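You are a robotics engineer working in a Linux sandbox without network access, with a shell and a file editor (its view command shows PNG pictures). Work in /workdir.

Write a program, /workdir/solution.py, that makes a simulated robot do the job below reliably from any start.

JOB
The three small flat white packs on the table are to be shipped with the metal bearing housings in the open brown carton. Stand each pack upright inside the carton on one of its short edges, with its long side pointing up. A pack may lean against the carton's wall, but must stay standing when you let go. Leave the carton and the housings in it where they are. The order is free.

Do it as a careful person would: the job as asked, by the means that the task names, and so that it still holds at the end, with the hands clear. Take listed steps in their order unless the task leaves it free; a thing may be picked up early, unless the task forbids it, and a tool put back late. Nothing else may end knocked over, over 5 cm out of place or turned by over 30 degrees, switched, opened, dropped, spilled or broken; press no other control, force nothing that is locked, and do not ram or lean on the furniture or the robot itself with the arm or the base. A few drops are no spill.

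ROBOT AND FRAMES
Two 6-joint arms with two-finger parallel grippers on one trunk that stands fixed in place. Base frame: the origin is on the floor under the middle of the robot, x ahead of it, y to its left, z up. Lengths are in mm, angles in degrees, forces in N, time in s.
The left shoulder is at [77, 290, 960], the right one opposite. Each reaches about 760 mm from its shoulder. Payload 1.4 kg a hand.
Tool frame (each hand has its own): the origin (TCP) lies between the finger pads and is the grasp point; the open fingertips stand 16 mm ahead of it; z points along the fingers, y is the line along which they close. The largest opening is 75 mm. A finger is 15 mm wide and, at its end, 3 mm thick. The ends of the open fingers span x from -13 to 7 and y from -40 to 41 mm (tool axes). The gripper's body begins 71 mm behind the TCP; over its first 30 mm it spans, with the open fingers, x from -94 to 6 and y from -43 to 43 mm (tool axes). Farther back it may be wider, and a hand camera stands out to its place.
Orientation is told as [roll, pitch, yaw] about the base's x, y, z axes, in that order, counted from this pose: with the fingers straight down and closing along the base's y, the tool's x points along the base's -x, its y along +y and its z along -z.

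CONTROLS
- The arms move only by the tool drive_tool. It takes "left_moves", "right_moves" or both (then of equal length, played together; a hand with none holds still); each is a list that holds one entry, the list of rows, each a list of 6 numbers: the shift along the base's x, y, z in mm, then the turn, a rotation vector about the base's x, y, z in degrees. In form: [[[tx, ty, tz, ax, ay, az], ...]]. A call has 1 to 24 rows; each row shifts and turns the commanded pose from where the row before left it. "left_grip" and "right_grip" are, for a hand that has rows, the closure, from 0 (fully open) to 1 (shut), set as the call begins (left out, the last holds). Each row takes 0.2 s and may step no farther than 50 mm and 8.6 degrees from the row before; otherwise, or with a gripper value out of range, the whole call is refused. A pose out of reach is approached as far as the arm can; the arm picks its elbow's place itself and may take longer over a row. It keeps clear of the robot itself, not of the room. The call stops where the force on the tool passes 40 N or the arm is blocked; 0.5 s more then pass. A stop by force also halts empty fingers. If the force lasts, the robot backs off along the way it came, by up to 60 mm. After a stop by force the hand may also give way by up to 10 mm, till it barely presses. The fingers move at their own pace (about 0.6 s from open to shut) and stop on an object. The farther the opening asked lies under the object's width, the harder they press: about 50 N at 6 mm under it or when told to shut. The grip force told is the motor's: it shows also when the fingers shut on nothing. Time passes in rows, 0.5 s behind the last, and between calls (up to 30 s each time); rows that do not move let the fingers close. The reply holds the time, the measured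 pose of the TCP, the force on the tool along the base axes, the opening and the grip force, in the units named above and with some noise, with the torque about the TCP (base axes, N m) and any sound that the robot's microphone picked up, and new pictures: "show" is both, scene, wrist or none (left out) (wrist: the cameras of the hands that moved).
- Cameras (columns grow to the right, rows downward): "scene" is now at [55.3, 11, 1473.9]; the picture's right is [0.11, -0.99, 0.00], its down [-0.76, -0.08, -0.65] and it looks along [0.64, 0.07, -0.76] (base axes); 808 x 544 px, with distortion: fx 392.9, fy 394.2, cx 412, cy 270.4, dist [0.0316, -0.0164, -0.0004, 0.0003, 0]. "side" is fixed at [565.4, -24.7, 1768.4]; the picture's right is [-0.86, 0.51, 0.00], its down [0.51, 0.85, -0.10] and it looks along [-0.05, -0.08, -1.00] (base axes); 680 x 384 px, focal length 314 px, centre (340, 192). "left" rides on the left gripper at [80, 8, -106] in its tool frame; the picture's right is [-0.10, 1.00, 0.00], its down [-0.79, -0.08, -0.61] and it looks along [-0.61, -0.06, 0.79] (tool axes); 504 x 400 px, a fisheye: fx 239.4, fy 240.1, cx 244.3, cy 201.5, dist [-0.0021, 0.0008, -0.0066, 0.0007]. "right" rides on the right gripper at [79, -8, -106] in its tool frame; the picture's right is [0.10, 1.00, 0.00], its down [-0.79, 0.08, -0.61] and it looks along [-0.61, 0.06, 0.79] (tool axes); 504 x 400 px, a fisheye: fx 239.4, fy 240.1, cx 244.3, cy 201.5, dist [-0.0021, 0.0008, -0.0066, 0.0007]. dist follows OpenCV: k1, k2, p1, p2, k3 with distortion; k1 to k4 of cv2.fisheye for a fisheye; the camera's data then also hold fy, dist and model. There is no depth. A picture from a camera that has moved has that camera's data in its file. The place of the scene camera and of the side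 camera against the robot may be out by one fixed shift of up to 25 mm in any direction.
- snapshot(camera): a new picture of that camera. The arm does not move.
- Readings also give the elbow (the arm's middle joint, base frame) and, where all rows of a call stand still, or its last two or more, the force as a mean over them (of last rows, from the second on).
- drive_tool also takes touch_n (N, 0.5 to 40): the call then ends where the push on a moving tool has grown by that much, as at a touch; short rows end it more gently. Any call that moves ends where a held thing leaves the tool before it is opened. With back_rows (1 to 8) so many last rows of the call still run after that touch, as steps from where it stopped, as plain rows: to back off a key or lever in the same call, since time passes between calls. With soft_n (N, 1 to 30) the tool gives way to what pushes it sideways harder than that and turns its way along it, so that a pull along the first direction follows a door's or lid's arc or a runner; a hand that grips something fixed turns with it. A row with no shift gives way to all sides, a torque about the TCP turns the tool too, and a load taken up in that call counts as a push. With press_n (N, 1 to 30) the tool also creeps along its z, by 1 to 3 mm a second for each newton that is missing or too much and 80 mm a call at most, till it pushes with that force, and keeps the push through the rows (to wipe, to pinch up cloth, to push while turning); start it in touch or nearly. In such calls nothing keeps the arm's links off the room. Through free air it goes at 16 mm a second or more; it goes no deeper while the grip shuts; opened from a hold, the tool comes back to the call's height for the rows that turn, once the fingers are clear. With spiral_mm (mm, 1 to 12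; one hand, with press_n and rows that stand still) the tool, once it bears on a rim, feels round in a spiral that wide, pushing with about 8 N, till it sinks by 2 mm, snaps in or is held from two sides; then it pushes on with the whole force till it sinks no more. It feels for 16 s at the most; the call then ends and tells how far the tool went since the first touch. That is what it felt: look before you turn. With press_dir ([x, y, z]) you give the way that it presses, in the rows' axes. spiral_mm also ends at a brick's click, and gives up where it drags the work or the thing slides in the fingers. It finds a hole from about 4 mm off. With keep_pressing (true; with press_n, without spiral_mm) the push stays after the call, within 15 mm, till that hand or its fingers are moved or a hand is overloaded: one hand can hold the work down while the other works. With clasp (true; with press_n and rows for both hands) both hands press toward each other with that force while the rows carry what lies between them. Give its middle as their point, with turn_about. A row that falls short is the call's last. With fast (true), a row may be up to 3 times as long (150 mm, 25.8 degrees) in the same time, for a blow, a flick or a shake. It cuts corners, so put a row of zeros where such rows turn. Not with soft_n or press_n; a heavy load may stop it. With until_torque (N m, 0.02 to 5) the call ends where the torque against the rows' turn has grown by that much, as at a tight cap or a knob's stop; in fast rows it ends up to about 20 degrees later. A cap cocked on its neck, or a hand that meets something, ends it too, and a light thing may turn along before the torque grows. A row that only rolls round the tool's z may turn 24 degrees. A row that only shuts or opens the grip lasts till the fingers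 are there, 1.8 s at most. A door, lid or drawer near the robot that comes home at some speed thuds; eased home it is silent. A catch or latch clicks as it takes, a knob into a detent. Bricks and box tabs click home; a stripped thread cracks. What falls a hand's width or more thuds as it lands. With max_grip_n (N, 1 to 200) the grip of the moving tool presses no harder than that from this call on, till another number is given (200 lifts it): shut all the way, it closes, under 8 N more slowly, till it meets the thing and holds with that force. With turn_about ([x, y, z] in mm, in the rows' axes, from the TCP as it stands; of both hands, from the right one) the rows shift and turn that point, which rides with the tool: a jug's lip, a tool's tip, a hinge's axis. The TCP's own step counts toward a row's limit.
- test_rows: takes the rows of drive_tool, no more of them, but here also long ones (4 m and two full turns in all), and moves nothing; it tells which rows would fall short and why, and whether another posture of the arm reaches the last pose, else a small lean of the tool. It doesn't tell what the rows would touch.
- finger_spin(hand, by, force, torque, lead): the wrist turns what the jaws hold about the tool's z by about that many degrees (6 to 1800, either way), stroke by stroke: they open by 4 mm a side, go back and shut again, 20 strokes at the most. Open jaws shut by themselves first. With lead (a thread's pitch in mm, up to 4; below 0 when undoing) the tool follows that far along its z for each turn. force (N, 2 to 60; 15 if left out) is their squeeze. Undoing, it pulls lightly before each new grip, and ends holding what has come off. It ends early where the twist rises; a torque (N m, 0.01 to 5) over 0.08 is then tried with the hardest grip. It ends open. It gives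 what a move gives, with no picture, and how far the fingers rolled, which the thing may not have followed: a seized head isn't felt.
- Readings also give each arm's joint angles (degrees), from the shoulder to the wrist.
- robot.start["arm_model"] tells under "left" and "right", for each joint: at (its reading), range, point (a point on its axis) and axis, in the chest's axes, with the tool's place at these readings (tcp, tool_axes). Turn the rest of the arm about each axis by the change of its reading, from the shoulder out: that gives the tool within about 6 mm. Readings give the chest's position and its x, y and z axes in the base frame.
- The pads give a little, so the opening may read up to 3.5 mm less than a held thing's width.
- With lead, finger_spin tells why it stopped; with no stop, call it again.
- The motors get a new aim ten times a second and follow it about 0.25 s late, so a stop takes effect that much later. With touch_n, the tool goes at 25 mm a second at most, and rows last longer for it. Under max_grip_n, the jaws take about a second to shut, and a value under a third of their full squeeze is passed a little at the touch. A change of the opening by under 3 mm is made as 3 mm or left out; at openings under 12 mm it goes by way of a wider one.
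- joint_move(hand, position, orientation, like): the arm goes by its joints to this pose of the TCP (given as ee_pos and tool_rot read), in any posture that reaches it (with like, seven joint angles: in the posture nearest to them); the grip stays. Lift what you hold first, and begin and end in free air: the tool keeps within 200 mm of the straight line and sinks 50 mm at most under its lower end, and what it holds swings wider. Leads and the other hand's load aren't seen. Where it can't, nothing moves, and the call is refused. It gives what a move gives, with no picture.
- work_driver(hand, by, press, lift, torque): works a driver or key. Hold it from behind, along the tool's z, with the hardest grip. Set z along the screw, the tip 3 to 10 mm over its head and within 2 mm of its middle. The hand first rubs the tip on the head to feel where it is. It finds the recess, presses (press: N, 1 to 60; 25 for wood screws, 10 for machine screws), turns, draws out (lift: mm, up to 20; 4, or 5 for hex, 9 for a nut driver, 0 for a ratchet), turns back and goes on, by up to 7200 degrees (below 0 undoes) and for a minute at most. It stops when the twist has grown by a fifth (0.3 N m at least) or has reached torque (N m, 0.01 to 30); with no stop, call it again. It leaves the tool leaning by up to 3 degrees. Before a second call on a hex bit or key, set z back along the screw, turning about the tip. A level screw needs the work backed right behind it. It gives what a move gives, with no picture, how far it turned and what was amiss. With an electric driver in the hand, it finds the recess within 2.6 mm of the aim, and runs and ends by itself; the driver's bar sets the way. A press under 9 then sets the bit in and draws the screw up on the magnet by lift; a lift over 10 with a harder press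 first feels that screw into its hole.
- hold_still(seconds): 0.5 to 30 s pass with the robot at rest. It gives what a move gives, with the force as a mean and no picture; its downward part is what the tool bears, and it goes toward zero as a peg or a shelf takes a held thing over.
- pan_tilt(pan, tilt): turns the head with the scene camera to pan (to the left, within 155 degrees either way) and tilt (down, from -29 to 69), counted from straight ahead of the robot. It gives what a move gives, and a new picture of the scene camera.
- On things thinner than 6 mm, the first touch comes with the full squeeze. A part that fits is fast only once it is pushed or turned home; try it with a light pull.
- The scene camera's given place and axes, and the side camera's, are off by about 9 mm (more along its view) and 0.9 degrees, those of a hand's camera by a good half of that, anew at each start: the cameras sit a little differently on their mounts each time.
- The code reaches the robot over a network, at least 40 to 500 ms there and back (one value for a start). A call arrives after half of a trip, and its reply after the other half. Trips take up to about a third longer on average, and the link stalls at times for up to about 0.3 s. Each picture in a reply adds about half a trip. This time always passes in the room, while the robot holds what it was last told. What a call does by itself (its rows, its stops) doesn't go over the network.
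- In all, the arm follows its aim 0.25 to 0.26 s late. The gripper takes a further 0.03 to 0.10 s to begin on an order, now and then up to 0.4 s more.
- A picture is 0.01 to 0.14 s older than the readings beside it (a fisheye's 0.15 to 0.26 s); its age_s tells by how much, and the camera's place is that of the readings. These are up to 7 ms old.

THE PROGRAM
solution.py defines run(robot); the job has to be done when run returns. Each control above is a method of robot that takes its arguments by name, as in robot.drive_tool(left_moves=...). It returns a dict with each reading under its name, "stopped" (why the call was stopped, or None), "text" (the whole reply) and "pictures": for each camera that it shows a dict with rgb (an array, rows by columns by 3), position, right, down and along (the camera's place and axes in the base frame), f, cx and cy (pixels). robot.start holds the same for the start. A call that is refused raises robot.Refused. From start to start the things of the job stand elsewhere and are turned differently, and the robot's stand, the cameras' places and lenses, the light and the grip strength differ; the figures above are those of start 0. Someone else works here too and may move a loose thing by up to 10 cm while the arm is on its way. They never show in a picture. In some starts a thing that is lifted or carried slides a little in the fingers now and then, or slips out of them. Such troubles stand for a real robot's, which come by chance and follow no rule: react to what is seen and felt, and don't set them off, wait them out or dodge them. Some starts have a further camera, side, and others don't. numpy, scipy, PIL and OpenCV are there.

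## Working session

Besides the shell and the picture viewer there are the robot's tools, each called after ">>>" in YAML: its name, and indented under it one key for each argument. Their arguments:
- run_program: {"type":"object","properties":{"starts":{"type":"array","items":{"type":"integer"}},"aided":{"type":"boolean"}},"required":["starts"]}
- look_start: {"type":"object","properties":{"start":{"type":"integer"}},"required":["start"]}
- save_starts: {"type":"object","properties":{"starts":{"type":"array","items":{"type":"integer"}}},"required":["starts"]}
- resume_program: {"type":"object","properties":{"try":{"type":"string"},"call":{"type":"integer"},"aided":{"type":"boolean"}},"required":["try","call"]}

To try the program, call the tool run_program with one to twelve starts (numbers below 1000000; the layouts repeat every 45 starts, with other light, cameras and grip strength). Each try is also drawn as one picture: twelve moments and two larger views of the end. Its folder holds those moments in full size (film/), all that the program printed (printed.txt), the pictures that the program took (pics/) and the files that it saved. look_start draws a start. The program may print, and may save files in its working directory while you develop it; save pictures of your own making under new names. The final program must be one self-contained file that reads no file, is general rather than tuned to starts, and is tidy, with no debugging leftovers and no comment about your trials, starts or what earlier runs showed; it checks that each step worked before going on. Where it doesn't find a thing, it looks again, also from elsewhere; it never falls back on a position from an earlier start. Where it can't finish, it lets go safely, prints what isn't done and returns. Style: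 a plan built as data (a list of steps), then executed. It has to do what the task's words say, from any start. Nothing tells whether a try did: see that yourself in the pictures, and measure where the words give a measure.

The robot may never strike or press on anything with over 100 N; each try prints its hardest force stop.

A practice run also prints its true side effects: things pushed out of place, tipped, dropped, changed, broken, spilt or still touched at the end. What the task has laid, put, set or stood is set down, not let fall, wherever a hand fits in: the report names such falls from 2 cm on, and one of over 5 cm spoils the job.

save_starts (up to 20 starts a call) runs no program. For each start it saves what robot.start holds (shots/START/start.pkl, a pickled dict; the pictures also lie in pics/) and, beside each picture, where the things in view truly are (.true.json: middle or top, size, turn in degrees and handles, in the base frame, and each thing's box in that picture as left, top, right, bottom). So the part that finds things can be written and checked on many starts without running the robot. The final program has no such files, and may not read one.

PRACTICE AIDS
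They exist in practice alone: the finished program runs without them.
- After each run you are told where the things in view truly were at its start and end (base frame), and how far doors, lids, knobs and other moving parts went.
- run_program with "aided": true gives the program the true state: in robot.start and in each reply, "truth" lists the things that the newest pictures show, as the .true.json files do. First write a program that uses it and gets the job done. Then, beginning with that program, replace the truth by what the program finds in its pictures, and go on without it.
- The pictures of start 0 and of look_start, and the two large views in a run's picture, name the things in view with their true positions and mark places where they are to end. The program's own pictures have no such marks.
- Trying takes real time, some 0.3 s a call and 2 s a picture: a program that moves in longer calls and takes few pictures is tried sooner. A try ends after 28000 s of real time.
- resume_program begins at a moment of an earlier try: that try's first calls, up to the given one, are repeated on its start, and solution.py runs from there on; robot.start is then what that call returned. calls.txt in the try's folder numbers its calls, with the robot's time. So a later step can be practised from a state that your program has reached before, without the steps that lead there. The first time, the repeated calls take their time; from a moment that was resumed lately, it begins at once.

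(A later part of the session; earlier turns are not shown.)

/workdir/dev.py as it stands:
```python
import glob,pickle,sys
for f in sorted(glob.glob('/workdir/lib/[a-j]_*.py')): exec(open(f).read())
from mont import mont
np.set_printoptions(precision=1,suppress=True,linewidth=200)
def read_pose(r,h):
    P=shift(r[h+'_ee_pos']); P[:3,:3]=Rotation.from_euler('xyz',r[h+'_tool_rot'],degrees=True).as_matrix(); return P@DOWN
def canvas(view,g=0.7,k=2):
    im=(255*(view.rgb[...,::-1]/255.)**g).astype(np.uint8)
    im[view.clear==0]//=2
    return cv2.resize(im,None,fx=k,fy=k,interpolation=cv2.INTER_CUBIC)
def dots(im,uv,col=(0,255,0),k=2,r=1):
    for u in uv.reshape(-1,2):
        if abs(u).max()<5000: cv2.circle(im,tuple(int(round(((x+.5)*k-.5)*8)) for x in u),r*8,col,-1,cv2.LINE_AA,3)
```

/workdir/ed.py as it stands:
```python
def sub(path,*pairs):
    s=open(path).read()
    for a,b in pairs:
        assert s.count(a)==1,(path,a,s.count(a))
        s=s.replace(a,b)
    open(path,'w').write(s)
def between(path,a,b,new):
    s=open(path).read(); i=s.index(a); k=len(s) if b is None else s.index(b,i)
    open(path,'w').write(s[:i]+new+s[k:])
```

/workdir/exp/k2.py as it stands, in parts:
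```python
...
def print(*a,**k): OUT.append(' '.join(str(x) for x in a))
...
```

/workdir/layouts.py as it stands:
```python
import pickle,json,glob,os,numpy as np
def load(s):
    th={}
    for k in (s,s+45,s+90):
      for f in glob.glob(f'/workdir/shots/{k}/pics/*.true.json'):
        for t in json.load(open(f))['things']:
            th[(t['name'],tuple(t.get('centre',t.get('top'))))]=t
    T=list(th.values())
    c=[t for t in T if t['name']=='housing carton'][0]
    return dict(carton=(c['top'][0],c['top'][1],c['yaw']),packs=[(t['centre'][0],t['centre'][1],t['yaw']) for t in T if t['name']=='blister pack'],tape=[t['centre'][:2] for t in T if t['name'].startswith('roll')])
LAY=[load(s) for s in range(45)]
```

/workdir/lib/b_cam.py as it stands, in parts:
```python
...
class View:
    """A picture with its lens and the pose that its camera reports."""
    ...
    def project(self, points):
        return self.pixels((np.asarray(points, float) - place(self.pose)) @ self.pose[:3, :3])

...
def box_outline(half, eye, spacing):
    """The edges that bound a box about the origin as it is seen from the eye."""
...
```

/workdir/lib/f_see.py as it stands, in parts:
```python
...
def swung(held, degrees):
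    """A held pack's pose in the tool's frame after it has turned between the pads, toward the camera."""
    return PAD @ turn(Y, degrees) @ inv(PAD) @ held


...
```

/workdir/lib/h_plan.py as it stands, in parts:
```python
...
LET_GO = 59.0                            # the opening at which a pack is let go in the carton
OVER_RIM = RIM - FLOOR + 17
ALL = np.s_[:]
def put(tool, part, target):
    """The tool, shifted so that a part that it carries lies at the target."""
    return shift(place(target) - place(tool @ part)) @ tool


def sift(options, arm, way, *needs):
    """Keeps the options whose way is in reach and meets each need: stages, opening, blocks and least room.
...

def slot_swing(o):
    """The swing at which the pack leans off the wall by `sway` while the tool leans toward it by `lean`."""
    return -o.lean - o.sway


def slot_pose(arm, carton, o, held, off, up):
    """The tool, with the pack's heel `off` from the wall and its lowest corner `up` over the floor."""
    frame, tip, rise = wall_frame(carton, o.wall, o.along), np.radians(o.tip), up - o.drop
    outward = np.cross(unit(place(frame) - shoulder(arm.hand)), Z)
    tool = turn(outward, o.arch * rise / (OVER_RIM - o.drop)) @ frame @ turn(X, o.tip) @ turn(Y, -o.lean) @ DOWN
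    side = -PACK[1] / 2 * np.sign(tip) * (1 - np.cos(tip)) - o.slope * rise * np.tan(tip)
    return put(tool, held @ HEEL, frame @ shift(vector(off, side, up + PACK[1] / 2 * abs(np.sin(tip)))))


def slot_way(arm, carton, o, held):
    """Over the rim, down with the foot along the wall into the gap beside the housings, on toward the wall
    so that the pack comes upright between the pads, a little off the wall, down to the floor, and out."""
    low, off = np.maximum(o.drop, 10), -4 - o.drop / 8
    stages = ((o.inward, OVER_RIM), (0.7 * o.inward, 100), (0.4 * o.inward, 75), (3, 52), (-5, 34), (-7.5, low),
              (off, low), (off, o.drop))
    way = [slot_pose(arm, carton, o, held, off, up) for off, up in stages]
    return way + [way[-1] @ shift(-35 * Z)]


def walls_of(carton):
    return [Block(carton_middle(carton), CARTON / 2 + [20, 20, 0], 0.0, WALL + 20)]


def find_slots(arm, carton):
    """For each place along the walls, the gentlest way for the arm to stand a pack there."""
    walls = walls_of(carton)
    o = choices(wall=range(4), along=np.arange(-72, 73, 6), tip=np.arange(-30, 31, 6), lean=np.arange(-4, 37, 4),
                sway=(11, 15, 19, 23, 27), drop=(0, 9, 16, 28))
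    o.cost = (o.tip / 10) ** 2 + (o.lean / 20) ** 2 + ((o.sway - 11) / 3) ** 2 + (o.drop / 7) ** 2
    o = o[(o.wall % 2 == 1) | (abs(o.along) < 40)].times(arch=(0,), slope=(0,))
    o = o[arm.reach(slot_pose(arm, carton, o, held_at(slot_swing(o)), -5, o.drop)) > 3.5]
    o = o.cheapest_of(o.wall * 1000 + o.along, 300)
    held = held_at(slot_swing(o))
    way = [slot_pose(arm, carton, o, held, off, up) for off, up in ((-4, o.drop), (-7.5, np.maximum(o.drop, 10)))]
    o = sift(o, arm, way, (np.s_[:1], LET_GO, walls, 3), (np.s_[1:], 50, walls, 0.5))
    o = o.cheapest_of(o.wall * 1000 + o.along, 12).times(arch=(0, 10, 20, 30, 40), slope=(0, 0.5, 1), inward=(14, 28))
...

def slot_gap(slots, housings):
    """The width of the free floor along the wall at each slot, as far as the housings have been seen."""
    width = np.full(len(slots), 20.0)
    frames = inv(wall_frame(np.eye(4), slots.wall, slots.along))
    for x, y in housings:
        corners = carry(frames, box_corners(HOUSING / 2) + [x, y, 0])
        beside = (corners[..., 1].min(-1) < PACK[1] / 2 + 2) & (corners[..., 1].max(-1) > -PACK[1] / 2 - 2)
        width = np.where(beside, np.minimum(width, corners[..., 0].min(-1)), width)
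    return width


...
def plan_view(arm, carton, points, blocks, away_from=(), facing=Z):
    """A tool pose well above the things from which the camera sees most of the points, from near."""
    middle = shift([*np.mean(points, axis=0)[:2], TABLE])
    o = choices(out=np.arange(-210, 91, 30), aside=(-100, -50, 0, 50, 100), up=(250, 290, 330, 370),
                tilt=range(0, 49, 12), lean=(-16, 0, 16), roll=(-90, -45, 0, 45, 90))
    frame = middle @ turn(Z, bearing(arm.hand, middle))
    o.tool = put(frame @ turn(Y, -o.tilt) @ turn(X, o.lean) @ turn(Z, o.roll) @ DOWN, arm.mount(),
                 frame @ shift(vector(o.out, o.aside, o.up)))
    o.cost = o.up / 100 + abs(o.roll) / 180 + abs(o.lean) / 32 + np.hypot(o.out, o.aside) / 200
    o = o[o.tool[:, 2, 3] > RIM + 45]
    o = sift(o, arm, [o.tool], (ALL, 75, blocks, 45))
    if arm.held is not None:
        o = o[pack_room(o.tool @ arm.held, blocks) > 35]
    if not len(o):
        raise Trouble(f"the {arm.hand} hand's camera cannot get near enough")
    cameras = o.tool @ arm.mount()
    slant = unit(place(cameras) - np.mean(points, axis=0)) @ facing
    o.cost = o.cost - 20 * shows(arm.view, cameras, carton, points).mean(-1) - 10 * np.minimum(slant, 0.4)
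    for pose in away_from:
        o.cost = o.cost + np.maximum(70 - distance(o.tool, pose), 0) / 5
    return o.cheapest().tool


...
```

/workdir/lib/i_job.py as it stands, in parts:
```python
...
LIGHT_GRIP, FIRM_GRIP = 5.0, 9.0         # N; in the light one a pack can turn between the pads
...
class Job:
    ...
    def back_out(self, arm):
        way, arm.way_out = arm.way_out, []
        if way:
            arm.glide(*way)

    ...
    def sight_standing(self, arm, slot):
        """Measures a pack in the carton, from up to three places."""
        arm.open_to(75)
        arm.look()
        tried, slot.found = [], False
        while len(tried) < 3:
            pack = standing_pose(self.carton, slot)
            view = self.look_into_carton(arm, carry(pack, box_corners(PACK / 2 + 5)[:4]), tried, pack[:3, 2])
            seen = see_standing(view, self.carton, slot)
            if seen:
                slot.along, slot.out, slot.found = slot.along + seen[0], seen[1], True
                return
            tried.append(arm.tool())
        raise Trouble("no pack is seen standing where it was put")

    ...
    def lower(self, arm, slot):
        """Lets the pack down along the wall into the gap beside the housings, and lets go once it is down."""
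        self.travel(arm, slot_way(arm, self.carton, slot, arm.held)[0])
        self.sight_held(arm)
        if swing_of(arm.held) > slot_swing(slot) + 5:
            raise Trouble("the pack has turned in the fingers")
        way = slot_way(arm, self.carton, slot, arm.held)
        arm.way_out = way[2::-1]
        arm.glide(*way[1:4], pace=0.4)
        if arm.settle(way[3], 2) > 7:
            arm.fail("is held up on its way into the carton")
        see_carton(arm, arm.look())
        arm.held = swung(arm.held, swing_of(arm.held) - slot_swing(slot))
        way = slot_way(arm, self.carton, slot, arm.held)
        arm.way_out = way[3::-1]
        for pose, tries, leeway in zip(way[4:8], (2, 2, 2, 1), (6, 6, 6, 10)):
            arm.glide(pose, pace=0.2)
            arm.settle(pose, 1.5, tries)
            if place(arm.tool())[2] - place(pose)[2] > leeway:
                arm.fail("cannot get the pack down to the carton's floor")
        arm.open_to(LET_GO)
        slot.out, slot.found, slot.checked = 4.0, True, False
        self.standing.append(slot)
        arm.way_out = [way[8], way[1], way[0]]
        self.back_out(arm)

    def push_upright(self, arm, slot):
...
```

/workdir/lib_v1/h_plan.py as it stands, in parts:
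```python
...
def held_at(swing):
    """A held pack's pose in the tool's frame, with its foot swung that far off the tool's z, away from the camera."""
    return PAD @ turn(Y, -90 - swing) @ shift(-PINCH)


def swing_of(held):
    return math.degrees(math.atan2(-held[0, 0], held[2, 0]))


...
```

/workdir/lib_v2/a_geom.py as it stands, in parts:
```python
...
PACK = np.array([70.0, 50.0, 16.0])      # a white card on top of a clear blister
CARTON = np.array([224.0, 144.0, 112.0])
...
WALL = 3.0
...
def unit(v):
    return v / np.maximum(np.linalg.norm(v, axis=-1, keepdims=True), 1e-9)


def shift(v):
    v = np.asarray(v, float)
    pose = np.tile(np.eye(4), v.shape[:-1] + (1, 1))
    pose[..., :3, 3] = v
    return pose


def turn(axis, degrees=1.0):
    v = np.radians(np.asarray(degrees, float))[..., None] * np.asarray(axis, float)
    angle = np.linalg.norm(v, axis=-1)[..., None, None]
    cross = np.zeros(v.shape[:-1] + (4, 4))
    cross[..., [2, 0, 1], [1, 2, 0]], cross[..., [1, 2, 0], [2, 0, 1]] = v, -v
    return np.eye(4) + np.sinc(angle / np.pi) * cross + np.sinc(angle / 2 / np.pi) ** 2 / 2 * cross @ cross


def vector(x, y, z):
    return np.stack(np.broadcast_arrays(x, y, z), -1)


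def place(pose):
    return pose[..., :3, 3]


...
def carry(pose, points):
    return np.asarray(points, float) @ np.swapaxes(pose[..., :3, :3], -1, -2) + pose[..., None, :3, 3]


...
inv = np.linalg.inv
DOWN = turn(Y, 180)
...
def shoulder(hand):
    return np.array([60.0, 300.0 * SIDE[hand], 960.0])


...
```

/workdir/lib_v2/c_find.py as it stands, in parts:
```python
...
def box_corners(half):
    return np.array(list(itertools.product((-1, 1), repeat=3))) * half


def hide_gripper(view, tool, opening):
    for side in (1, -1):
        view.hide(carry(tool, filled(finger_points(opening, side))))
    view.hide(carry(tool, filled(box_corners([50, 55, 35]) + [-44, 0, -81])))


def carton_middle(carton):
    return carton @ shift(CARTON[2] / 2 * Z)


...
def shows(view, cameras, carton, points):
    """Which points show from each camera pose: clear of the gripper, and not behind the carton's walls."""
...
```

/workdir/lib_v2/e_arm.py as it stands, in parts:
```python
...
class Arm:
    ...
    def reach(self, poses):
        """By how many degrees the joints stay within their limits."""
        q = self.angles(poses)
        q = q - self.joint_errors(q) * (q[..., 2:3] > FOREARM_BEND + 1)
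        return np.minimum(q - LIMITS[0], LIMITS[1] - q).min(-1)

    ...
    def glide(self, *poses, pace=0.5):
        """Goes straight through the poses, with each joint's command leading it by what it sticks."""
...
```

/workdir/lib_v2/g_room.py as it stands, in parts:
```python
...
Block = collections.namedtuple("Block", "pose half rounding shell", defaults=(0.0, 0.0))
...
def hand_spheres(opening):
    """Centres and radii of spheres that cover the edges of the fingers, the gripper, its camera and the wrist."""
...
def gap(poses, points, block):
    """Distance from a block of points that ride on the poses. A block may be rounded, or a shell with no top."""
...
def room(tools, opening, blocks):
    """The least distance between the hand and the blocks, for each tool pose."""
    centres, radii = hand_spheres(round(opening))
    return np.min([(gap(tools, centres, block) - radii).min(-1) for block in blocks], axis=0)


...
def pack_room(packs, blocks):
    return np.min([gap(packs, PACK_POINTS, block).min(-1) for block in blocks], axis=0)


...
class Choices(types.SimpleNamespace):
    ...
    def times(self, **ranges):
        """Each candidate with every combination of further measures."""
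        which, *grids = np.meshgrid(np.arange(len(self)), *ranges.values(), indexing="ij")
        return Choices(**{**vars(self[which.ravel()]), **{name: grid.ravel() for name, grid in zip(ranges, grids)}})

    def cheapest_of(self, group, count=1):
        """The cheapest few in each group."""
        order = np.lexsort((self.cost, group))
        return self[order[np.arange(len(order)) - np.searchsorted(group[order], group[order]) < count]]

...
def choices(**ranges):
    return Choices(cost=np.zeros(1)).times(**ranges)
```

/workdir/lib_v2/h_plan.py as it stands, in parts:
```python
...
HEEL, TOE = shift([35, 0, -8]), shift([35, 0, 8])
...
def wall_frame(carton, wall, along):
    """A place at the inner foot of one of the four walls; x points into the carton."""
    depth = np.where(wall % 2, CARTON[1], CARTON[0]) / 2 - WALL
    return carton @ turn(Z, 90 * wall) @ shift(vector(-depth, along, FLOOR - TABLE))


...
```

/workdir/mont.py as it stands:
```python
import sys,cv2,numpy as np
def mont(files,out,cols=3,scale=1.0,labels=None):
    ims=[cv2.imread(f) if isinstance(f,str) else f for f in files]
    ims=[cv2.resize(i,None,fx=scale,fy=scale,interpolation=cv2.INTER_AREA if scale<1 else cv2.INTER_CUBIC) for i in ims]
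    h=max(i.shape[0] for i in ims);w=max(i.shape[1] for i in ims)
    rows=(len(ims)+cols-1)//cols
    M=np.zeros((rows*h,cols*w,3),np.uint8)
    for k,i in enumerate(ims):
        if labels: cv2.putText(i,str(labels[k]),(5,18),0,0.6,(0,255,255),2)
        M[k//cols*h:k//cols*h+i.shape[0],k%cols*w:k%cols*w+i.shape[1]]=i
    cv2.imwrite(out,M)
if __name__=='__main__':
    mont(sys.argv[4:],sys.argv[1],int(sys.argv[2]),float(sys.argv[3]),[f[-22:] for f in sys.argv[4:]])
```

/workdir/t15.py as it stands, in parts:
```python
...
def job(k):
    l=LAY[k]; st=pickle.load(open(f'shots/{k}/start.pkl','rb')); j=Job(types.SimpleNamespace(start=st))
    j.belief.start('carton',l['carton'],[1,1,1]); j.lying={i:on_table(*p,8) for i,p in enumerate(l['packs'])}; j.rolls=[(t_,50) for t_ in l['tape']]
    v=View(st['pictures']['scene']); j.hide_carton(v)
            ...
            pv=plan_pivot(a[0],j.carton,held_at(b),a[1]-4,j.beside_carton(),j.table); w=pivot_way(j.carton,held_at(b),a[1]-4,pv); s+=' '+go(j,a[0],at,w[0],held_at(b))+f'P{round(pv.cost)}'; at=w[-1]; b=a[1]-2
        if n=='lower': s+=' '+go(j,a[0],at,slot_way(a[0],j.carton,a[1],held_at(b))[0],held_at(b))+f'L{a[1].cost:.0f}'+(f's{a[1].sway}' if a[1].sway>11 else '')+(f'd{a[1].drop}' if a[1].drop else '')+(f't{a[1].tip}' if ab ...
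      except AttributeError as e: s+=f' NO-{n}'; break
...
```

```bash
cd /workdir && cat > lg.sh <<'EOF'
#!/bin/bash
# lg.sh run start pattern before after
grep -n -B${4:-4} -A${5:-0} -E "$3" /workdir/runs/$1_start$2/log.txt | sed -E 's/est\(c\) //; s/ +/ /g; s/\[ /[/g; s/the //g; s/\.0( |$)/\1/g' | cut -c1-${W:-170}
EOF
chmod +x lg.sh; for s in 17 24 7 16; do echo == $s; ./lg.sh 020 $s "standing [01]" 0; done; ./lg.sh 020 7 "slipped" 14 30
```

```text
== 17
33: standing 0.81 [4. -4.] [-66. 57. 38.] true-est [7.5 4.8 0. ] tilt 90
--
53: standing 0.92 [-4. 0.7] [-54. -57. 38.] true-est [3.9 -0.9 0. ] tilt 90
--
76: standing 0.65 0 [12. 57. 38.] true-est [2.3 3.5 0. ] tilt 90
--
78: standing 0.70 0 [12. 57. 38.] true-est [2.3 3.5 0. ] tilt 90
--
81: standing 0.61 0 [12. 57. 38.] true-est [2.3 3.5 0. ] tilt 90
--
92: standing 0.87 [2.7 -0.7] [-62. 57. 38.] true-est [3.5 4.8 0. ] tilt 90
--
95: standing 0.87 [-1.3 1.3] [-50. -57. 38.] true-est [-0.1 -0.9 0. ] tilt 90
--
98: standing 0.70 0 [12. 57. 38.] true-est [2.3 3.5 0. ] tilt 90
--
100: standing 0.71 0 [12. 57. 38.] true-est [2.3 3.5 0. ] tilt 90
--
102: standing 0.81 [-22.7 36. ] [12. 57. 38.] true-est [2.3 3.5 0. ] tilt 90
--
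110: standing 0.79 0 [-10.7 57. 38. ] true-est [25. 3.5 0. ] tilt 90
--
112: standing 0.81 [0. -2.] [-10.7 57. 38. ] true-est [25. 3.5 0. ] tilt 90
== 24
33: standing 0.73 0 [30. 57. 38.] true-est [-26.7 2.5 0. ] tilt 90
--
35: standing 0.72 0 [30. 57. 38.] true-est [-26.7 2.5 0. ] tilt 90
--
37: standing 0.74 0 [30. 57. 38.] true-est [-26.7 2.5 0. ] tilt 90
--
64: standing 0.85 [-4.7 0. ] [-48. -57. 38.] true-est [1.8 -3.4 0. ] tilt 90
--
102: standing 0.81 [27.3 1.3] [-36. 57. 38.] true-est [1.2 0.6 0. ] tilt 90
--
105: standing 0.89 [-14.7 0.7] [30. 57. 38.] true-est [-12. 4.1 0. ] tilt 90
--
108: standing 0.87 [-6. 1.3] [-43.3 -57. 38. ] true-est [-2.9 -3.4 0. ] tilt 90
== 7
33: standing 0.90 [6. 3.3] [-18. -57. 38.] true-est [-1.2 -0.1 0. ] tilt 90
--
56: standing 0.71 0 [42. 57. 38.] true-est [-54.8 3.8 -10. ] tilt 90
--
58: standing 0.80 0 [42. 57. 38.] true-est [-54.8 3.8 -10. ] tilt 90
--
60: standing 0.72 0 [42. 57. 38.] true-est [-54.8 3.8 -10. ] tilt 90
--
135: standing 0.83 [-24.7 -7.3] [-18. 57. 38.] true-est [7.2 -0.8 0. ] tilt 90
--
138: standing 0.91 [-2.7 4. ] [-24. -57. 38.] true-est [4.8 -0.1 0. ] tilt 90
--
141: standing 0.75 0 [42. 57. 38.] true-est [13.4 4.5 -10. ] tilt 90
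--
143: standing 0.79 0 [42. 57. 38.] true-est [13.4 4.5 -10. ] tilt 90
--
145: standing 0.63 0 [42. 57. 38.] true-est [13.4 4.5 -10. ] tilt 90
--
155: standing 0.92 [-2.7 4. ] [-21.3 -57. 38. ] true-est [2.1 -0.1 0. ] tilt 90
--
158: standing 0.74 0 [42. 57. 38.] true-est [13.4 4.5 -10. ] tilt 90
--
160: standing 0.84 [-14.7 -6. ] [42. 57. 38.] true-est [13.4 4.5 -10. ] tilt 90
--
163: standing 0.88 [3.3 -6.7] [-42.7 57. 38. ] true-est [31.8 -0.8 0. ] tilt 90
== 16
56: standing 0.67 0 [-97. -12. 38.] true-est [-4.4 2.2 0. ] tilt 90
--
59: standing 0.68 0 [-97. -12. 38.] true-est [-4.4 2.2 0. ] tilt 90
--
61: standing 0.69 0 [-97. -12. 38.] true-est [-4.4 2.2 0. ] tilt 90
--
92: standing 0.78 0 [30. 57. 38.] true-est [11.9 3.7 0. ] tilt 90
--
94: standing 0.90 [8.7 1.3] [30. 57. 38.] true-est [11.9 3.7 0. ] tilt 90
--
204: standing 0.72 0 [0. -57. 38.] true-est [-13.8 -2.4 0. ] tilt 90
--
206: standing 0.71 0 [0. -57. 38.] true-est [-13.8 -2.4 0. ] tilt 90
--
208: standing 0.60 0 [0. -57. 38.] true-est [-13.8 -2.4 0. ] tilt 90
--
218: standing 0.72 0 [-97. -12. 38.] true-est [-3.4 2. 0. ] tilt 90
--
220: standing 0.63 0 [-97. -12. 38.] true-est [-3.4 2. 0. ] tilt 90
--
222: standing 0.90 [0.7 0. ] [-97. -12. 38.] true-est [-3.4 2. 0. ] tilt 90
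--
225: standing 0.92 [4. 0.] [38.7 57. 38. ] true-est [3.3 3.7 0. ] tilt 90
--
228: standing 0.69 0 [0. -57. 38.] true-est [-13.8 -2.4 0. ] tilt 90
--
230: standing 0.72 0 [-0. -57. 38.] true-est [-13.8 -2.4 0. ] tilt 90
--
232: standing 0.66 0 [0. -57. 38.] true-est [-13.8 -2.4 0. ] tilt 90
--
243: standing 0.70 0 [-97. -11.3 38. ] true-est [-3.4 1.3 0. ] tilt 90
--
245: standing 0.79 0 [-97. -11.3 38. ] true-est [-3.4 1.3 0. ] tilt 90
--
247: standing 0.88 [-1.3 1.3] [-97. -11.3 38. ] true-est [-3.4 1.3 0. ] tilt 90
--
250: standing 0.82 [0. 0.] [42.7 57. 38. ] true-est [-0.7 3.7 0. ] tilt 90
--
253: standing 0.65 0 [0. -57. 38.] true-est [-13.8 -2.4 0. ] tilt 90
--
255: standing 0.72 0 [0. -57. 38.] true-est [-13.8 -2.4 0. ] tilt 90
--
257: standing 0.69 0 [0. -57. 38.] true-est [-13.8 -2.4 0. ] tilt 90
66- [31] carton 0.91 [628.7 25.7 -22.7]
67- [32] carton 0.97 [629.4 27.3 -22.4]
68-#159 t253.6 draw pack nearer left 0
69- plan_drag cost=10.7 move=[-55. 95.3 0. ] arm=right press=namespace(cost=np.float64(1.2100000000000002), aside=np.int64(0), tilt=np.int64(22), roll=np.int64(0))
70- [33] pack 1.00 [602.8 -214.2 176.9] [67.1 -234.5 8. ] true-est [6.5 5. 0. ] tilt 0
71- tips False [9.6 2.7 1.9 -0.3 0.3 -0.1]
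72- [34] pack 1.00 [552.7 -118.8 177.2] [-15.9 -165.9 8. ] true-est [7.4 1.5 0. ] tilt 0
73-#175 t277.4 grip pack with left hand left 0
74- [35] pack 1.00 [559.5 -115.9 178. ] [-10.6 -160.8 8. ] true-est [2.2 -3.6 0. ] tilt 0
75- [36] pack 1.00 [558. -117.6 177.8] [-11.2 -163. 8. ] true-est [2.8 -1.4 0. ] tilt 0
76- [37] pack 1.00 [558.3 -116.5 177.8] [-11.3 -161.8 8. ] true-est [2.9 -2.6 0. ] tilt 0
77-#187 t298.8 turn pack upright left -11
78- plan_pivot cost=2.4 wall=0 along=0 tip=0 tilt=8 extra=12
79- TEXT 188 stopped in row 5 (left hand): held thing left tool; commanded pose is now measured one
80:trouble: pack slipped out of fingers
81-#189 t302.5 survey table
82- [38] carton 0.95 [630.4 29.5 -22.2]
83- [39] carton 0.96 [630.4 29.6 -22.2]
84- [40] carton 0.94 [630.2 29. -22.3]
85- [41] carton 0.94 [630.3 29.3 -22.2]
86- [42] carton 0.96 [630.4 29.7 -22.2]
87-#207 t340.2 grip pack with left hand left 0
88- [43] pack 1.00 [543.8 -108.3 174.3] [-28.2 -160.3 8. ] true-est [2.3 -3.9 0. ] tilt 0
89- [44] pack 1.00 [543.3 -108.4 174.2] [-28.5 -160.6 8. ] true-est [2.6 -3.6 0. ] tilt 0
90- [45] pack 1.00 [542.1 -110.6 174. ] [-29. -163.3 8. ] true-est [3.1 -0.9 0. ] tilt 0
91-#221 t364.4 turn pack upright left -11
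92- plan_pivot cost=3.3 wall=0 along=0 tip=0 tilt=8 extra=12
93- [46] carton 0.98 [630.7 29.8 -22.2] swing 46.1 pinch [-24.2 0. 1.9] [-130.1 0.4 178. ] true-est [3.2 -1. -1. ] tilt 17 (was 46; )
94- [47] carton 0.98 [630.6 29.6 -22.2] swing -11 pinch [-26.7 0. 3. ] [-150.6 1.4 160.1] true-est [-0.4 -1.4 -0.1] tilt 73 (was -15; 0.91)
95-#235 t383.6 stand pack in carton left cost=6.9 wall=3 along=-18 tip=18 lean=0 sway=11 drop=0 arch=0 slope=1 inward=28 hand=left
96- [48] carton 0.79 [630.6 30. -22.2] swing -8 pinch [-27.3 0. 3. ] [-70.3 23.9 167.5] true-est [2.8 -0.4 1.5] tilt 97 (was -11; 0.97)
97- lower #241 n3 off [1.5 -2.2 7.2] F [10.6 -4.7 0.5] w 49.9
98-trouble: left hand is held up on its way into carton
99-#241 t395.5 survey table
100- [49] carton 0.90 (110,) [628.7 28.5 -21.7] swing -8 pinch [-27.3 0. 3. ] [-74.4 50.6 303.5] true-est [-2.8 -1.9 2.5] tilt 65
101- [50] carton 0.72 (25,) [626.7 25.8 -21.2] swing -8 pinch [-27.3 0. 3. ] [-73.5 -45.8 234.1] true-est [-1.9 -6.9 1.9] tilt 64
102-#247 t407 turn pack upright left -11
103-#247 t407 stand pack in carton left cost=7.8 wall=3 along=-18 tip=18 lean=0 sway=11 drop=0 arch=0 slope=1 inward=28 hand=left
104- [51] carton 0.60 [628.6 23.2 -21.4] swing -8 pinch [-27.3 0. 3. ] [-76.3 30.8 170.5] true-est [2.3 -10.1 -1.5] tilt 98 (was -8; 0.96)
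105- lower #253 n2 off [-0.3 0.3 -0.4] F [-3.2 1.5 -2.4] w 49.9
106- [52] carton 0.70 [629.2 25.5 -21.2] swing -8 pinch [-27.3 0. 3. ] [-46.5 46.7 93.7] true-est [0.4 -2.2 -0.7] tilt 97
107- lower #257 n2 off [4.1 -3.3 12.7] F [-5.6 2.3 4.5] w 49.9
108-trouble: left hand cannot get pack down to carton's floor
109-#257 t424.9 survey table
110- [53] carton 0.88 (110,) [630.1 29.3 -21.6] swing -11 pinch [-27.3 0. 3. ] [-77. 53.6 302.9] true-est [2.2 -2.8 1.1] tilt 62
```

```bash
cd /workdir && cat > t26.py <<'EOF'
from dev import *
ims=[];names=[]
for a in sys.argv[2:]:
    r,ii=a.split(':'); L=pickle.load(open(f'runs/{sys.argv[1]}_start{r}/log.pkl','rb')); ch=[i for i,l in enumerate(L) if l['step']=='check']
    for k in ii.split(','):
        i=ch[int(k)]; l=L[i]
        v=View(l['pic']); v.pose=l['cam']; hide_gripper(v,l['tool'],l['opening']); im=canvas(v,0.55,3); P=l['carton']@l['standing'][-1]
        e=box_outline(PACK/2,place(inv(P)@v.pose),3.0); e=e[:,e[0,:,0]<-10]
        dots(im,v.project(carry(P,e[0])),(0,0,255),k=3,r=1); c=(v.project(place(P))*3).astype(int)
        im=np.pad(im,((200,200),(200,200),(0,0))); ims.append(im[c[1]+30:c[1]+370,c[0]+30:c[0]+370]); names.append(f"{r}:{i} s{unit(place(v.pose)-place(P))@P[:3,2]:.2f}")
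mont(ims[:20],'v/a.png',4,0.85,names)
EOF
python t26.py 020 17:0,2,3,4 24:0,1 7:1,2 16:0,1,3,5
```

```text
(no output)
```

View /workdir/v/a.png

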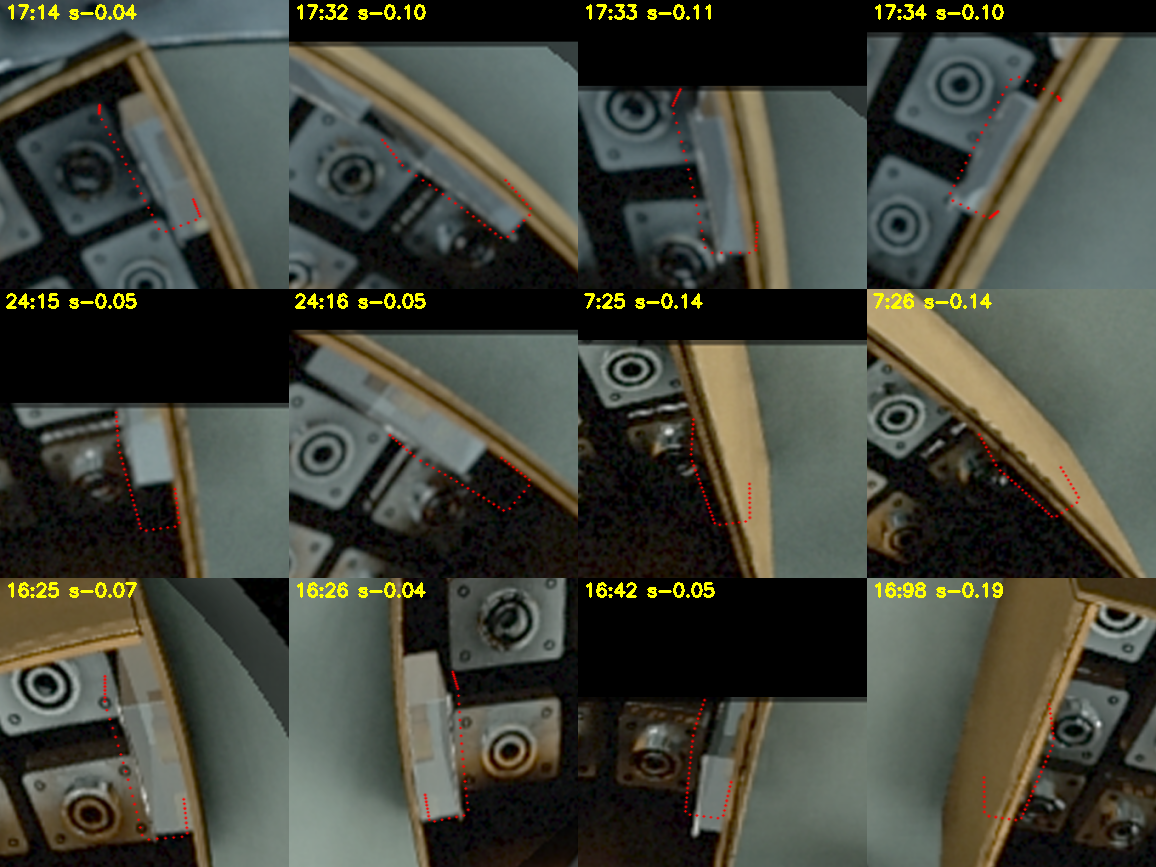

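```bash
cd /workdir && ./lg.sh 020 24 "stand the pack" 0 9 | head -10; ./lg.sh 020 7 "stand the pack" 0 9 | head -21;  ./lg.sh 020 17 "stand the pack" 0 8 | head -30
```

```text
23:#49 t70.1 stand pack in carton left cost=3.5 wall=3 along=30 tip=18 lean=0 sway=11 drop=0 arch=0 slope=1 inward=28 hand=left
24- [13] carton 0.91 [509.4 -55.8 -27.9] swing -9 pinch [-32.7 0. 3. ] [-22.1 29. 159.3] true-est [-0.5 -1.1 -0.3] tilt 98 (was -8; 0.97)
25- lower #53 n0 off [0.5 0.6 -0.1] F [-1.3 -0.1 2.6] w 49.8
26- [14] carton 0.96 [509.6 -55.8 -28. ] swing -9 pinch [-32.7 0. 3. ] [-0.1 52.7 93.7] true-est [0.1 -0.4 0.3] tilt 98
27- lower #56 n1 off [-0.4 -0.9 0.8] F [-4.6 1.2 -1.7] w 49.8
28- lower #59 n2 off [0.3 1. -1.9] F [-8.3 4.8 -1.5] w 49.8
29- lower #62 n2 off [0.4 1.2 -1.6] F [5.1 -3.9 -1.4] w 49.8
30- lower #64 n1 off [1.4 0.3 3.6] F [-1. -0.2 2.8] w 49.8
31-#66 t94.5 check that pack stands cost=3.5 wall=3 along=30 tip=18 lean=0 sway=11 drop=0 arch=0 slope=1 inward=28 hand=left out=4 found=1 checked=0
32- [15] carton 0.82 [509.4 -55.8 -28. ]
23:#51 t82.2 stand pack in carton left cost=4.8 wall=1 along=18 tip=-18 lean=0 sway=11 drop=0 arch=0 slope=1 inward=28 hand=left
24- [13] carton 0.89 [629.2 24.6 -23. ] swing -13 pinch [-25.3 0. 3. ] [-70.5 -27.6 170.9] true-est [2.5 0.9 -2.9] tilt 101 (was -12; 0.93)
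25- lower #57 n3 off [-1.1 0.3 1.8] F [7. -2.9 0. ] w 49.9
26- [14] carton 0.99 [629.1 24.4 -23. ] swing -13 pinch [-25.3 0. 3. ] [-46.5 -49.7 92.8] true-est [-0. 0.6 -0.8] tilt 101
27- lower #61 n2 off [0.1 0.3 0.1] F [-4.1 3.7 -1.2] w 49.9
28- lower #62 n0 off [0.8 -0.2 0.2] F [-4.5 3.5 0. ] w 49.9
29- lower #65 n2 off [-1.1 2.6 -1.7] F [7.9 -3.6 -0.9] w 49.7
30- lower #67 n1 off [3. 0.3 4.2] F [-3.7 1.3 2.1] w 49.7
31-#69 t109.9 check that pack stands cost=4.8 wall=1 along=18 tip=-18 lean=0 sway=11 drop=0 arch=0 slope=1 inward=28 hand=left out=4 found=1 checked=0
32- [15] carton 0.94 [629. 24.7 -23. ]
--
46:#114 t176.9 stand pack in carton left cost=10.3 wall=3 along=42 tip=30 lean=0 sway=11 drop=0 arch=0 slope=0.5 inward=28 hand=left
47- [23] carton 0.83 [629.2 24.7 -22.9] swing -12 pinch [-26. 0. 3.] [-15. 23.1 170.9] true-est [1.3 1.5 0.1] tilt 100 (was -12; 0.96)
48- lower #120 n3 off [-0.1 -0.3 -1.3] F [1.4 -0.9 -1. ] w 49.7
49- [24] carton 0.82 [629.1 24.6 -22.9] swing -12 pinch [-26. 0. 3.] [7.5 51.7 93.3] true-est [2. 0.1 -3.3] tilt 96
50- lower #124 n2 off [-1.5 1. -3.6] F [-6.6 2.6 0.1] w 49.7
51- lower #127 n2 off [-0.4 -0.9 -2.5] F [2.2 -2.5 -1.5] w 49.7
52- lower #130 n2 off [-0.3 1.8 -1.8] F [-4.7 1.6 -0.8] w 49.7
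53- lower #132 n1 off [1.6 -1. 5.3] F [-7.5 3.1 1.6] w 49.7
54-#134 t206.4 check that pack stands cost=10.3 wall=3 along=42 tip=30 lean=0 sway=11 drop=0 arch=0 slope=0.5 inward=28 hand=left out=4 found=1 checked=0
55- [25] carton 0.74 [628.9 25.1 -22.7]
23:#46 t79.6 stand pack in carton left cost=1.1 wall=3 along=-66 tip=-6 lean=0 sway=11 drop=0 arch=10 slope=0 inward=28 hand=left
24- [12] carton 0.79 [353.3 -31.2 15.4] swing -13 pinch [-32. 0. 3.] [-64. 32. 162.8] true-est [-0.5 3.4 2.2] tilt 92 (was -11; 0.95)
25- lower #49 n0 off [-0.9 -0.1 -0.7] F [-0.1 -1.6 1.7] w 49.5
26- [13] carton 0.70 [353.3 -31. 15.4] swing -13 pinch [-32. 0. 3.] [-64.6 52.5 89.8] true-est [1.9 2.3 2.2] tilt 97
27- lower #53 n2 off [3.4 -3.9 -0.8] F [-2. 3.1 -0.3] w 49.5
28- lower #56 n2 off [3.4 -4.8 -0.2] F [1.9 -4.2 -0.4] w 49.5
29- lower #59 n2 off [2.5 -2.2 0. ] F [-0.1 -1.3 0.9] w 49.5
30- lower #61 n1 off [2.7 -2.6 0.8] F [0.1 -0.5 2.4] w 49.5
31-#63 t103.7 check that pack stands cost=1.1 wall=3 along=-66 tip=-6 lean=0 sway=11 drop=0 arch=10 slope=0 inward=28 hand=left out=4 found=1 checked=0
--
43:#94 t154.3 stand pack in carton right cost=0.6 wall=1 along=54 tip=6 lean=0 sway=11 drop=0 arch=0 slope=0 inward=28 hand=right
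44- [20] carton 0.90 [355.6 -30.7 15.7] swing -11 pinch [-35.3 0. 3.5] [-49.7 -24.1 160.4] true-est [0. -1.5 3.6] tilt 96 (was -10; 0.89)
45- lower #99 n2 off [-0.8 -0.7 -0. ] F [-0.9 -1.3 -1.8] w 49.5
46- [21] carton 0.83 [355.4 -30.5 15.6] swing -11 pinch [-35.3 0. 3.5] [-50.3 -53.3 90. ] true-est [0.4 -0.5 1. ] tilt 93
47- lower #101 n0 off [1.1 0.9 0.4] F [0. 0.7 1.2] w 49.5
48- lower #104 n2 off [-0.4 -0.4 -0.4] F [-1.5 -0.9 -2.3] w 49.5
49- lower #106 n1 off [-0.2 -0.4 -0.8] F [1.5 0.4 0.7] w 49.5
50- lower #108 n1 off [1.5 0.5 0.4] F [-0.2 0.2 2. ] w 49.5
51-#110 t178.8 check that pack stands cost=0.6 wall=1 along=54 tip=6 lean=0 sway=11 drop=0 arch=0 slope=0 inward=28 hand=right out=4 found=1 checked=0
--
66:#152 t246.6 stand pack in carton left cost=0.3 wall=3 along=12 tip=0 lean=4 sway=11 drop=0 arch=0 slope=0 inward=28 hand=left
67- [30] carton 0.81 [355.8 -32.7 15.5] swing -15 pinch [-24.7 0. 3. ] [11.3 29.7 160.7] true-est [-1. 0.6 1.3] tilt 100 (was -14; 0.93)
68- lower #156 n1 off [-0.9 -0.7 -0.2] F [6.6 -6.3 0.7] w 49.8
69- [31] carton 0.90 [355.9 -33.3 15.5] swing -15 pinch [-24.7 0. 3. ] [13.2 51.2 86.4] true-est [-0.3 1.4 2.6] tilt 100
70- lower #160 n2 off [1.7 -1.8 0.1] F [-1.6 0.8 -1. ] w 49.8
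71- lower #163 n2 off [2.7 -2.8 -0.3] F [-2.3 1.8 0.2] w 49.8
72- lower #166 n2 off [0.4 -2.1 -3.7] F [3.5 -2.3 -1.1] w 49.8
73- lower #168 n1 off [0.7 -1.3 1.3] F [-4.8 4.4 0.7] w 49.8
74-#170 t273.6 check that pack stands cost=0.3 wall=3 along=12 tip=0 lean=4 sway=11 drop=0 arch=0 slope=0 inward=28 hand=left out=4 found=1 checked=0
```

```bash
cd /workdir && python - <<'EOF'
from ed import *
between('lib/h_plan.py','def slot_swing','def slot_gap','''def slot_swing(o):
    """The swing at which the pack ends leaning off the wall by `rest` while the tool leans toward it by `lean`."""
    return -o.lean - o.rest


def slot_pose(arm, carton, o, held, off, up, sway=0):
    """The tool, with the pack's heel `off` from the wall and its lowest corner `up` over the floor."""
    frame, tip, rise = wall_frame(carton, o.wall, o.along), np.radians(o.tip), up - o.drop
    outward = np.cross(unit(place(frame) - shoulder(arm.hand)), Z)
    tool = turn(outward, o.arch * rise / (OVER_RIM - o.drop)) @ frame @ turn(X, o.tip) @ turn(Y, sway - o.lean) @ DOWN
    side = -PACK[1] / 2 * np.sign(tip) * (1 - np.cos(tip)) - o.slope * rise * np.tan(tip)
    return put(tool, held @ HEEL, frame @ shift(vector(off, side, up + PACK[1] / 2 * abs(np.sin(tip)))))


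def slot_way(arm, carton, o, held):
    """Over the rim, down with the foot along the wall into the gap beside the housings, upright, to the floor, out.

    The way out starts straight up, so that a pack which was held on a corner settles back on its edge."""
    low, sway = np.maximum(o.drop, 9), np.maximum(SWAY - o.rest, 0)
    off = np.maximum(5.5 - o.rest / 4 - o.drop / 4, 0)
    stages = ((o.inward, OVER_RIM, sway), (0.7 * o.inward, 100, sway), (0.4 * o.inward, 75, sway), (3, 52, sway),
              (-4, 34, sway), (-3, low, sway), (off, low, 0), (off, o.drop, 0))
    way = [slot_pose(arm, carton, o, held, *stage) for stage in stages]
    aside = (o.tip / 4)[..., None] * wall_frame(carton, o.wall, o.along)[..., :3, 1]
    return way + [shift(aside + 24 * Z) @ way[-1]]


def walls_of(carton):
    return [Block(carton_middle(carton), CARTON / 2 + [20, 20, 0], 0.0, WALL + 20)]


def find_slots(arm, carton):
    """For each place along the walls, the gentlest way for the arm to stand a pack there."""
    def way_of(o):
        return np.array(slot_way(arm, carton, o, held_at(slot_swing(o))))

    walls = walls_of(carton)
    o = choices(wall=range(4), along=np.arange(-72, 73, 6), tip=np.arange(-30, 31, 6), lean=np.arange(-4, 37, 4),
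                rest=(3, 7, 11, 16, 21), drop=(0, 9, 16, 28))
    o.cost = (o.tip / 10) ** 2 + ((o.lean - 4) / 16) ** 2 + ((o.rest - 3) / 4) ** 2 + (o.drop / 7) ** 2
    o = o[((o.wall % 2 == 1) | (abs(o.along) < 40)) & (slot_swing(o) < 0)].times(arch=(0,), slope=(0,), inward=(0,))
    o = o[arm.reach(slot_pose(arm, carton, o, held_at(slot_swing(o)), 0, o.drop)) > 3.5]
    o = o.cheapest_of(o.wall * 1000 + o.along, 300)
    o = sift(o, arm, way_of(o)[5:], (np.s_[2:3], LET_GO, walls, 4), (np.s_[:1], 50, walls, 1))
    o = o.cheapest_of(o.wall * 1000 + o.along, 12).times(arch=(0, 10, 20, 30, 40), slope=(0, 0.5, 1), inward=(14, 28))
    o.cost = o.cost + o.arch / 40 + o.inward / 100
    o = o[arm.reach(way_of(o)).min(0) > 3.5]
    o = o.cheapest_of(o.wall * 1000 + o.along, 60)
    way = way_of(o)
    clear = np.minimum(room(way[1:5], 50, walls).min(0) + 2, pack_room(way[:3] @ held_at(slot_swing(o)), walls).min(0))
    o.cost = o.cost + np.maximum(10 - clear, 0) / 4
    o = o[clear > 4]
    return o.cheapest_of(o.wall * 1000 + o.along).times(hand=(arm.hand,))


''')
sub('lib/h_plan.py',('turn(Y, sway - o.lean)','turn(Y, -sway - o.lean)'),
('''OVER_RIM = ''','''SWAY = 10.0                              # degrees by which a pack leans off the wall while its foot slides down it
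OVER_RIM = '''),
('''    slant = unit(place(cameras) - np.mean(points, axis=0)) @ facing
    o.cost = o.cost - 20 * shows(arm.view, cameras, carton, points).mean(-1) - 10 * np.minimum(slant, 0.4)
''','''    sight = unit(np.mean(points, axis=0) - place(cameras))
    o.cost = o.cost - 20 * shows(arm.view, cameras, carton, points).mean(-1) - 10 * np.minimum(-sight @ facing, 0.4)
    o.cost = o.cost + 20 * np.maximum(0.85 - (sight * cameras[:, :3, 2]).sum(-1), 0)
'''))
sub('lib/i_job.py',
('carry(pack, box_corners(PACK / 2 + 5)[:4])','carry(pack, box_corners([15, 30, 8]) + [-20, 0, 0])'),
('''        arm.held = swung(arm.held, swing_of(arm.held) - slot_swing(slot))
''','''        arm.held, arm.squeeze = swung(arm.held, min(swing_of(arm.held) - slot_swing(slot), 0)), LIGHT_GRIP
'''),
('''        arm.way_out = [way[8], way[1], way[0]]
        self.back_out(arm)
''','''        arm.way_out = [way[1], way[0]]
        arm.glide(way[8], pace=0.15)
        self.back_out(arm)
'''))
sub('t15.py',("f's{a[1].sway}' if a[1].sway>11","f'r{a[1].rest}' if a[1].rest>3"))
EOF
./mk.sh; (python t15.py 0 6 7 10 13 16 24 > v/p0.txt 2>&1 &  python t15.py 17 20 27 30 31 35 40 > v/p1.txt 2>&1; wait); sort -n v/p0.txt v/p1.txt; W=150 ./lg.sh 020 16 "does not see|no way" 3
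```

```text
1816 solution.py
                               ~~~~~~~~~~~~^^^
    j=job(k); t=time.time(); P=plan_packing(j); s=f'{k} {time.time()-t:.0f}s '; t=time.time()
  File "/workdir/t15.py", line 16, in <module>
  File "<string>", line 207, in slots_fit
  File "<string>", line 51, in open_slots
  File "<string>", line 68, in plan_packing
0 2s  Gr44 ..P3 ..L21r16t-30 | Dl170 .Gr44 ..P3 ..L21r16t-30 | Dl170 Gl44 H[ 490. -150.] Gr44 ..P3 ..L21r16t-30 | 2s
Traceback (most recent call last):
ValueError: cannot reshape array of size 0 into shape (0)
17 4s  Gr44 ..P1 ..L2r7 | Gl44 .P2 .L2r7 | Gl28 .P9 ..L2r7 | 2s
20 2s  Gr44 ..P2 ..L8r7t-18 | Gl36 P5 .L11r11t-24 | Dl170 .Gr44 ..P2 .L8r7t18 | 1s
27 2s  Gr44 .P5 ..L3r7 | Gl44 P3 ..L10r11t-18 | Gl44 ..P3 .L7r11 | 1s
30 2s  Gr44 ..P3 ..L18r11t-30 | Gl44 ..P2 ..L24r11d16t30 | Dl230 Gl36 .P5 ..L24r11d16t30 | 1s
31 2s  Gr48 ..P2 .L11r7d9t24 | Dl125 .Gr48 ..P2 .L11r7d9t24 | Dl215 Gl44 H[ 460. -120.] Gr44 ..P3 .L11r7t-30 | 1s
35 2s  Gr44 ..P1 .L8r11 | Gl36 .P6 ..L14r11t30 | Dr230 .Gr44 .P3 .L6r7t-18 | 1s
40 2s  Gr44 ..P3 ..L12r7t30 | .Gr44 ..P3 .L9r11 | Dl170 .Gr44 ..P3 .L10r11 | 1s
15-#24 t33.7 grip pack with right hand right 0
16- [9] pack 1.00 [684.1 -267.3 161.6] [14.8 -174.6 8. ] true-est [8.4 -5.2 0. ] tilt 0
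17- tips True [-7.4 0.2 13.8 0. -0. -0. ]
18:trouble: there is no way to grip pack
--
38-#90 t124.5 stand pack in carton right cost=11.8 wall=0 along=0 tip=6 lean=12 sway=15 drop=9 arch=10 slope=1 inward=14 hand=right
39- [20] carton 0.00 [631.8 -98.7 13. ] swing -29 pinch [-27.3 0. 3. ] [-78.6 -16.7 169.1] true-est [-15.4 -3.7 -16.1] tilt 97
40- [20] carton 0.00 (20,) [631.8 -98.7 13. ] swing -29 pinch [-27.3 0. 3. ] [-78.6 -16.7 169.1] true-est [-15.4 -3.7 -16.1] tilt 97
41:trouble: right hand does not see carton where it was
--
97- [44] pack 1.00 [754. 133.9 88.7] [169. 208.7 8. ] true-est [1.6 -3.9 0. ] tilt 0
98- tips False [1.1 1.3 -1. -0.2 -0.1 0. ]
99- [45] pack 0.00 [570.2 35.5 88.7] [-31. 150.5 8. ] true-est [73. -89.8 30. ] tilt 90
100:trouble: left hand does not see pack where it was
--
106- [50] carton 0.82 [631.9 -106.1 11.8]
107-#247 t385.2 grip pack with right hand right 1
108- [51] pack 0.00 [500.9 -318.7 177.8] [-171.7 -181.3 8. ] true-est [70.4 171.5 30. ] tilt 90
109:trouble: right hand does not see pack where it was
--
118- [57] pack 1.00 [739. 124.6 82.9] [151.8 205.3 8. ] true-est [0.7 -7.3 0. ] tilt 0
119- tips True [2.3 0.8 -1.3 -0.2 -0.2 -0.1]
120- [58] pack 0.00 [525.2 65. 82.9] [-69.7 190.1 8. ] true-est [111.6 -129.4 30. ] tilt 90
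121:trouble: left hand does not see pack where it was
--
129- plan_drag cost=13.2 move=[-160.2 -92.5 0. ] arm=left press=namespace(cost=np.float64(8.38242502763249), aside=np.int64(15), tilt=np.int64(46), ro
130- [64] pack 1.00 [719.9 117.6 86.5] [131.7 202.5 8. ] true-est [1.1 -4.8 0. ] tilt 0
131- [65] pack 0.00 [564.2 26. 86.5] [-39.3 144.2 8. ] true-est [81.3 -83.6 30. ] tilt 90
132:trouble: left hand does not see pack where it was
--
153-#389 t635.5 stand pack in carton right cost=4.2 wall=3 along=-30 tip=12 lean=0 sway=11 drop=9 arch=10 slope=0 inward=28 hand=right
154- [79] carton 0.00 [632. -108. 11.6] swing -10 pinch [-25.3 0. 3. ] [-44.3 23.8 162.3] true-est [-0.8 -2.2 0.7] tilt 100
155- [79] carton 0.00 (20,) [632. -108. 11.6] swing -10 pinch [-25.3 0. 3. ] [-44.3 23.8 162.3] true-est [-0.8 -2.2 0.7] tilt 100
156:trouble: right hand does not see carton where it was
--
161-#396 t655.2 stand pack in carton right cost=4.3 wall=3 along=-30 tip=12 lean=0 sway=11 drop=9 arch=10 slope=0 inward=28 hand=right
162- [82] carton 0.00 [633. -110.4 11.6] swing -9 pinch [-24.7 0. 3.5] [-44.3 25.4 165.3] true-est [0.1 -4.1 -0.3] tilt 100
163- [82] carton 0.00 (20,) [633. -110.4 11.6] swing -9 pinch [-24.7 0. 3.5] [-44.3 25.4 165.3] true-est [0.1 -4.1 -0.3] tilt 100
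164:trouble: right hand does not see carton where it was
--
182-#426 t723.2 stand pack in carton right cost=11.7 wall=3 along=-30 tip=12 lean=0 sway=11 drop=9 arch=10 slope=0 inward=28 hand=right
183- [90] carton 0.00 [633.6 -110.2 11.5] swing -6 pinch [-24. 0. 3.] [-42.9 23.1 162.7] true-est [-0. -5.2 -0.7] tilt 96
184- [90] carton 0.00 (20,) [633.6 -110.2 11.5] swing -6 pinch [-24. 0. 3.] [-42.9 23.1 162.7] true-est [-0. -5.2 -0.7] tilt 96
185:trouble: right hand does not see carton where it was
```

```bash
cd /workdir && cat > t29.py <<'EOF'
from t15 import *
j=job(17); arm=j.arms['left']; c=j.carton; walls=walls_of(c)
o=choices(wall=[3],along=[12],tip=[0],lean=[-4,0,4,8],rest=[3,7],drop=[0],arch=[0],slope=[0],inward=[28])
way=np.array(slot_way(arm,c,o,held_at(slot_swing(o))))
print(o.lean,o.rest); print(arm.reach(way)); print(room(way,50,walls)); print(room(way[7],59,walls))
print(hand_spheres(50)[0][np.argmin(gap(way[5,2],hand_spheres(50)[0],walls[0])-hand_spheres(50)[1])])
EOF
python t29.py
```

```text
[-4 -4  0  0  4  4  8  8] [3 7 3 7 3 7 3 7]
[[ 7.7 -1.  13.8  6.4 19.7 12.9 25.3 19. ]
 [15.3  8.1 21.  14.3 26.4 20.2 31.8 25.9]
 [21.9 15.3 27.3 21.1 32.6 26.7 37.8 32.1]
 [27.6 21.4 32.9 26.9 38.  32.3 43.2 37.6]
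 [32.  25.9 37.2 31.3 42.3 36.6 47.4 41.9]
 [36.7 30.4 41.9 35.9 47.1 41.3 52.4 46.7]
 [25.  24.7 30.8 30.5 36.3 36.2 41.8 41.7]
 [26.6 26.3 32.4 32.1 38.  37.8 43.5 43.4]
 [22.3 22.  28.  27.7 33.5 33.4 39.  38.9]]
[[ 74.8  77.1  74.6  76.9  74.4  76.7  74.2  76.6]
 [ 47.6  50.4  47.4  50.2  47.2  50.1  47.1  50. ]
 [ 21.6  25.7  21.4  25.7  21.4  25.8  21.4  25.9]
 [  3.   10.9   3.1  11.1   3.2  11.    3.4  10.7]
 [ -4.5   3.9  -5.1   3.1  -5.7   1.8  -6.2   0.5]
 [ -4.8   4.9  -7.2   2.8  -9.3  -0.1 -11.3  -2.6]
 [ 11.4  14.3  11.8  14.7   8.8  11.7   5.7   8.5]
 [ 11.4  14.3  11.8  14.7   8.1  11.    4.4   7.3]
 [ 11.4  14.3  11.8  14.7   9.8  12.7   7.8  10.6]]
[11.4 14.3 11.8 14.7  8.1 11.   4.4  7.3]
[  7.  25. -24.]
```

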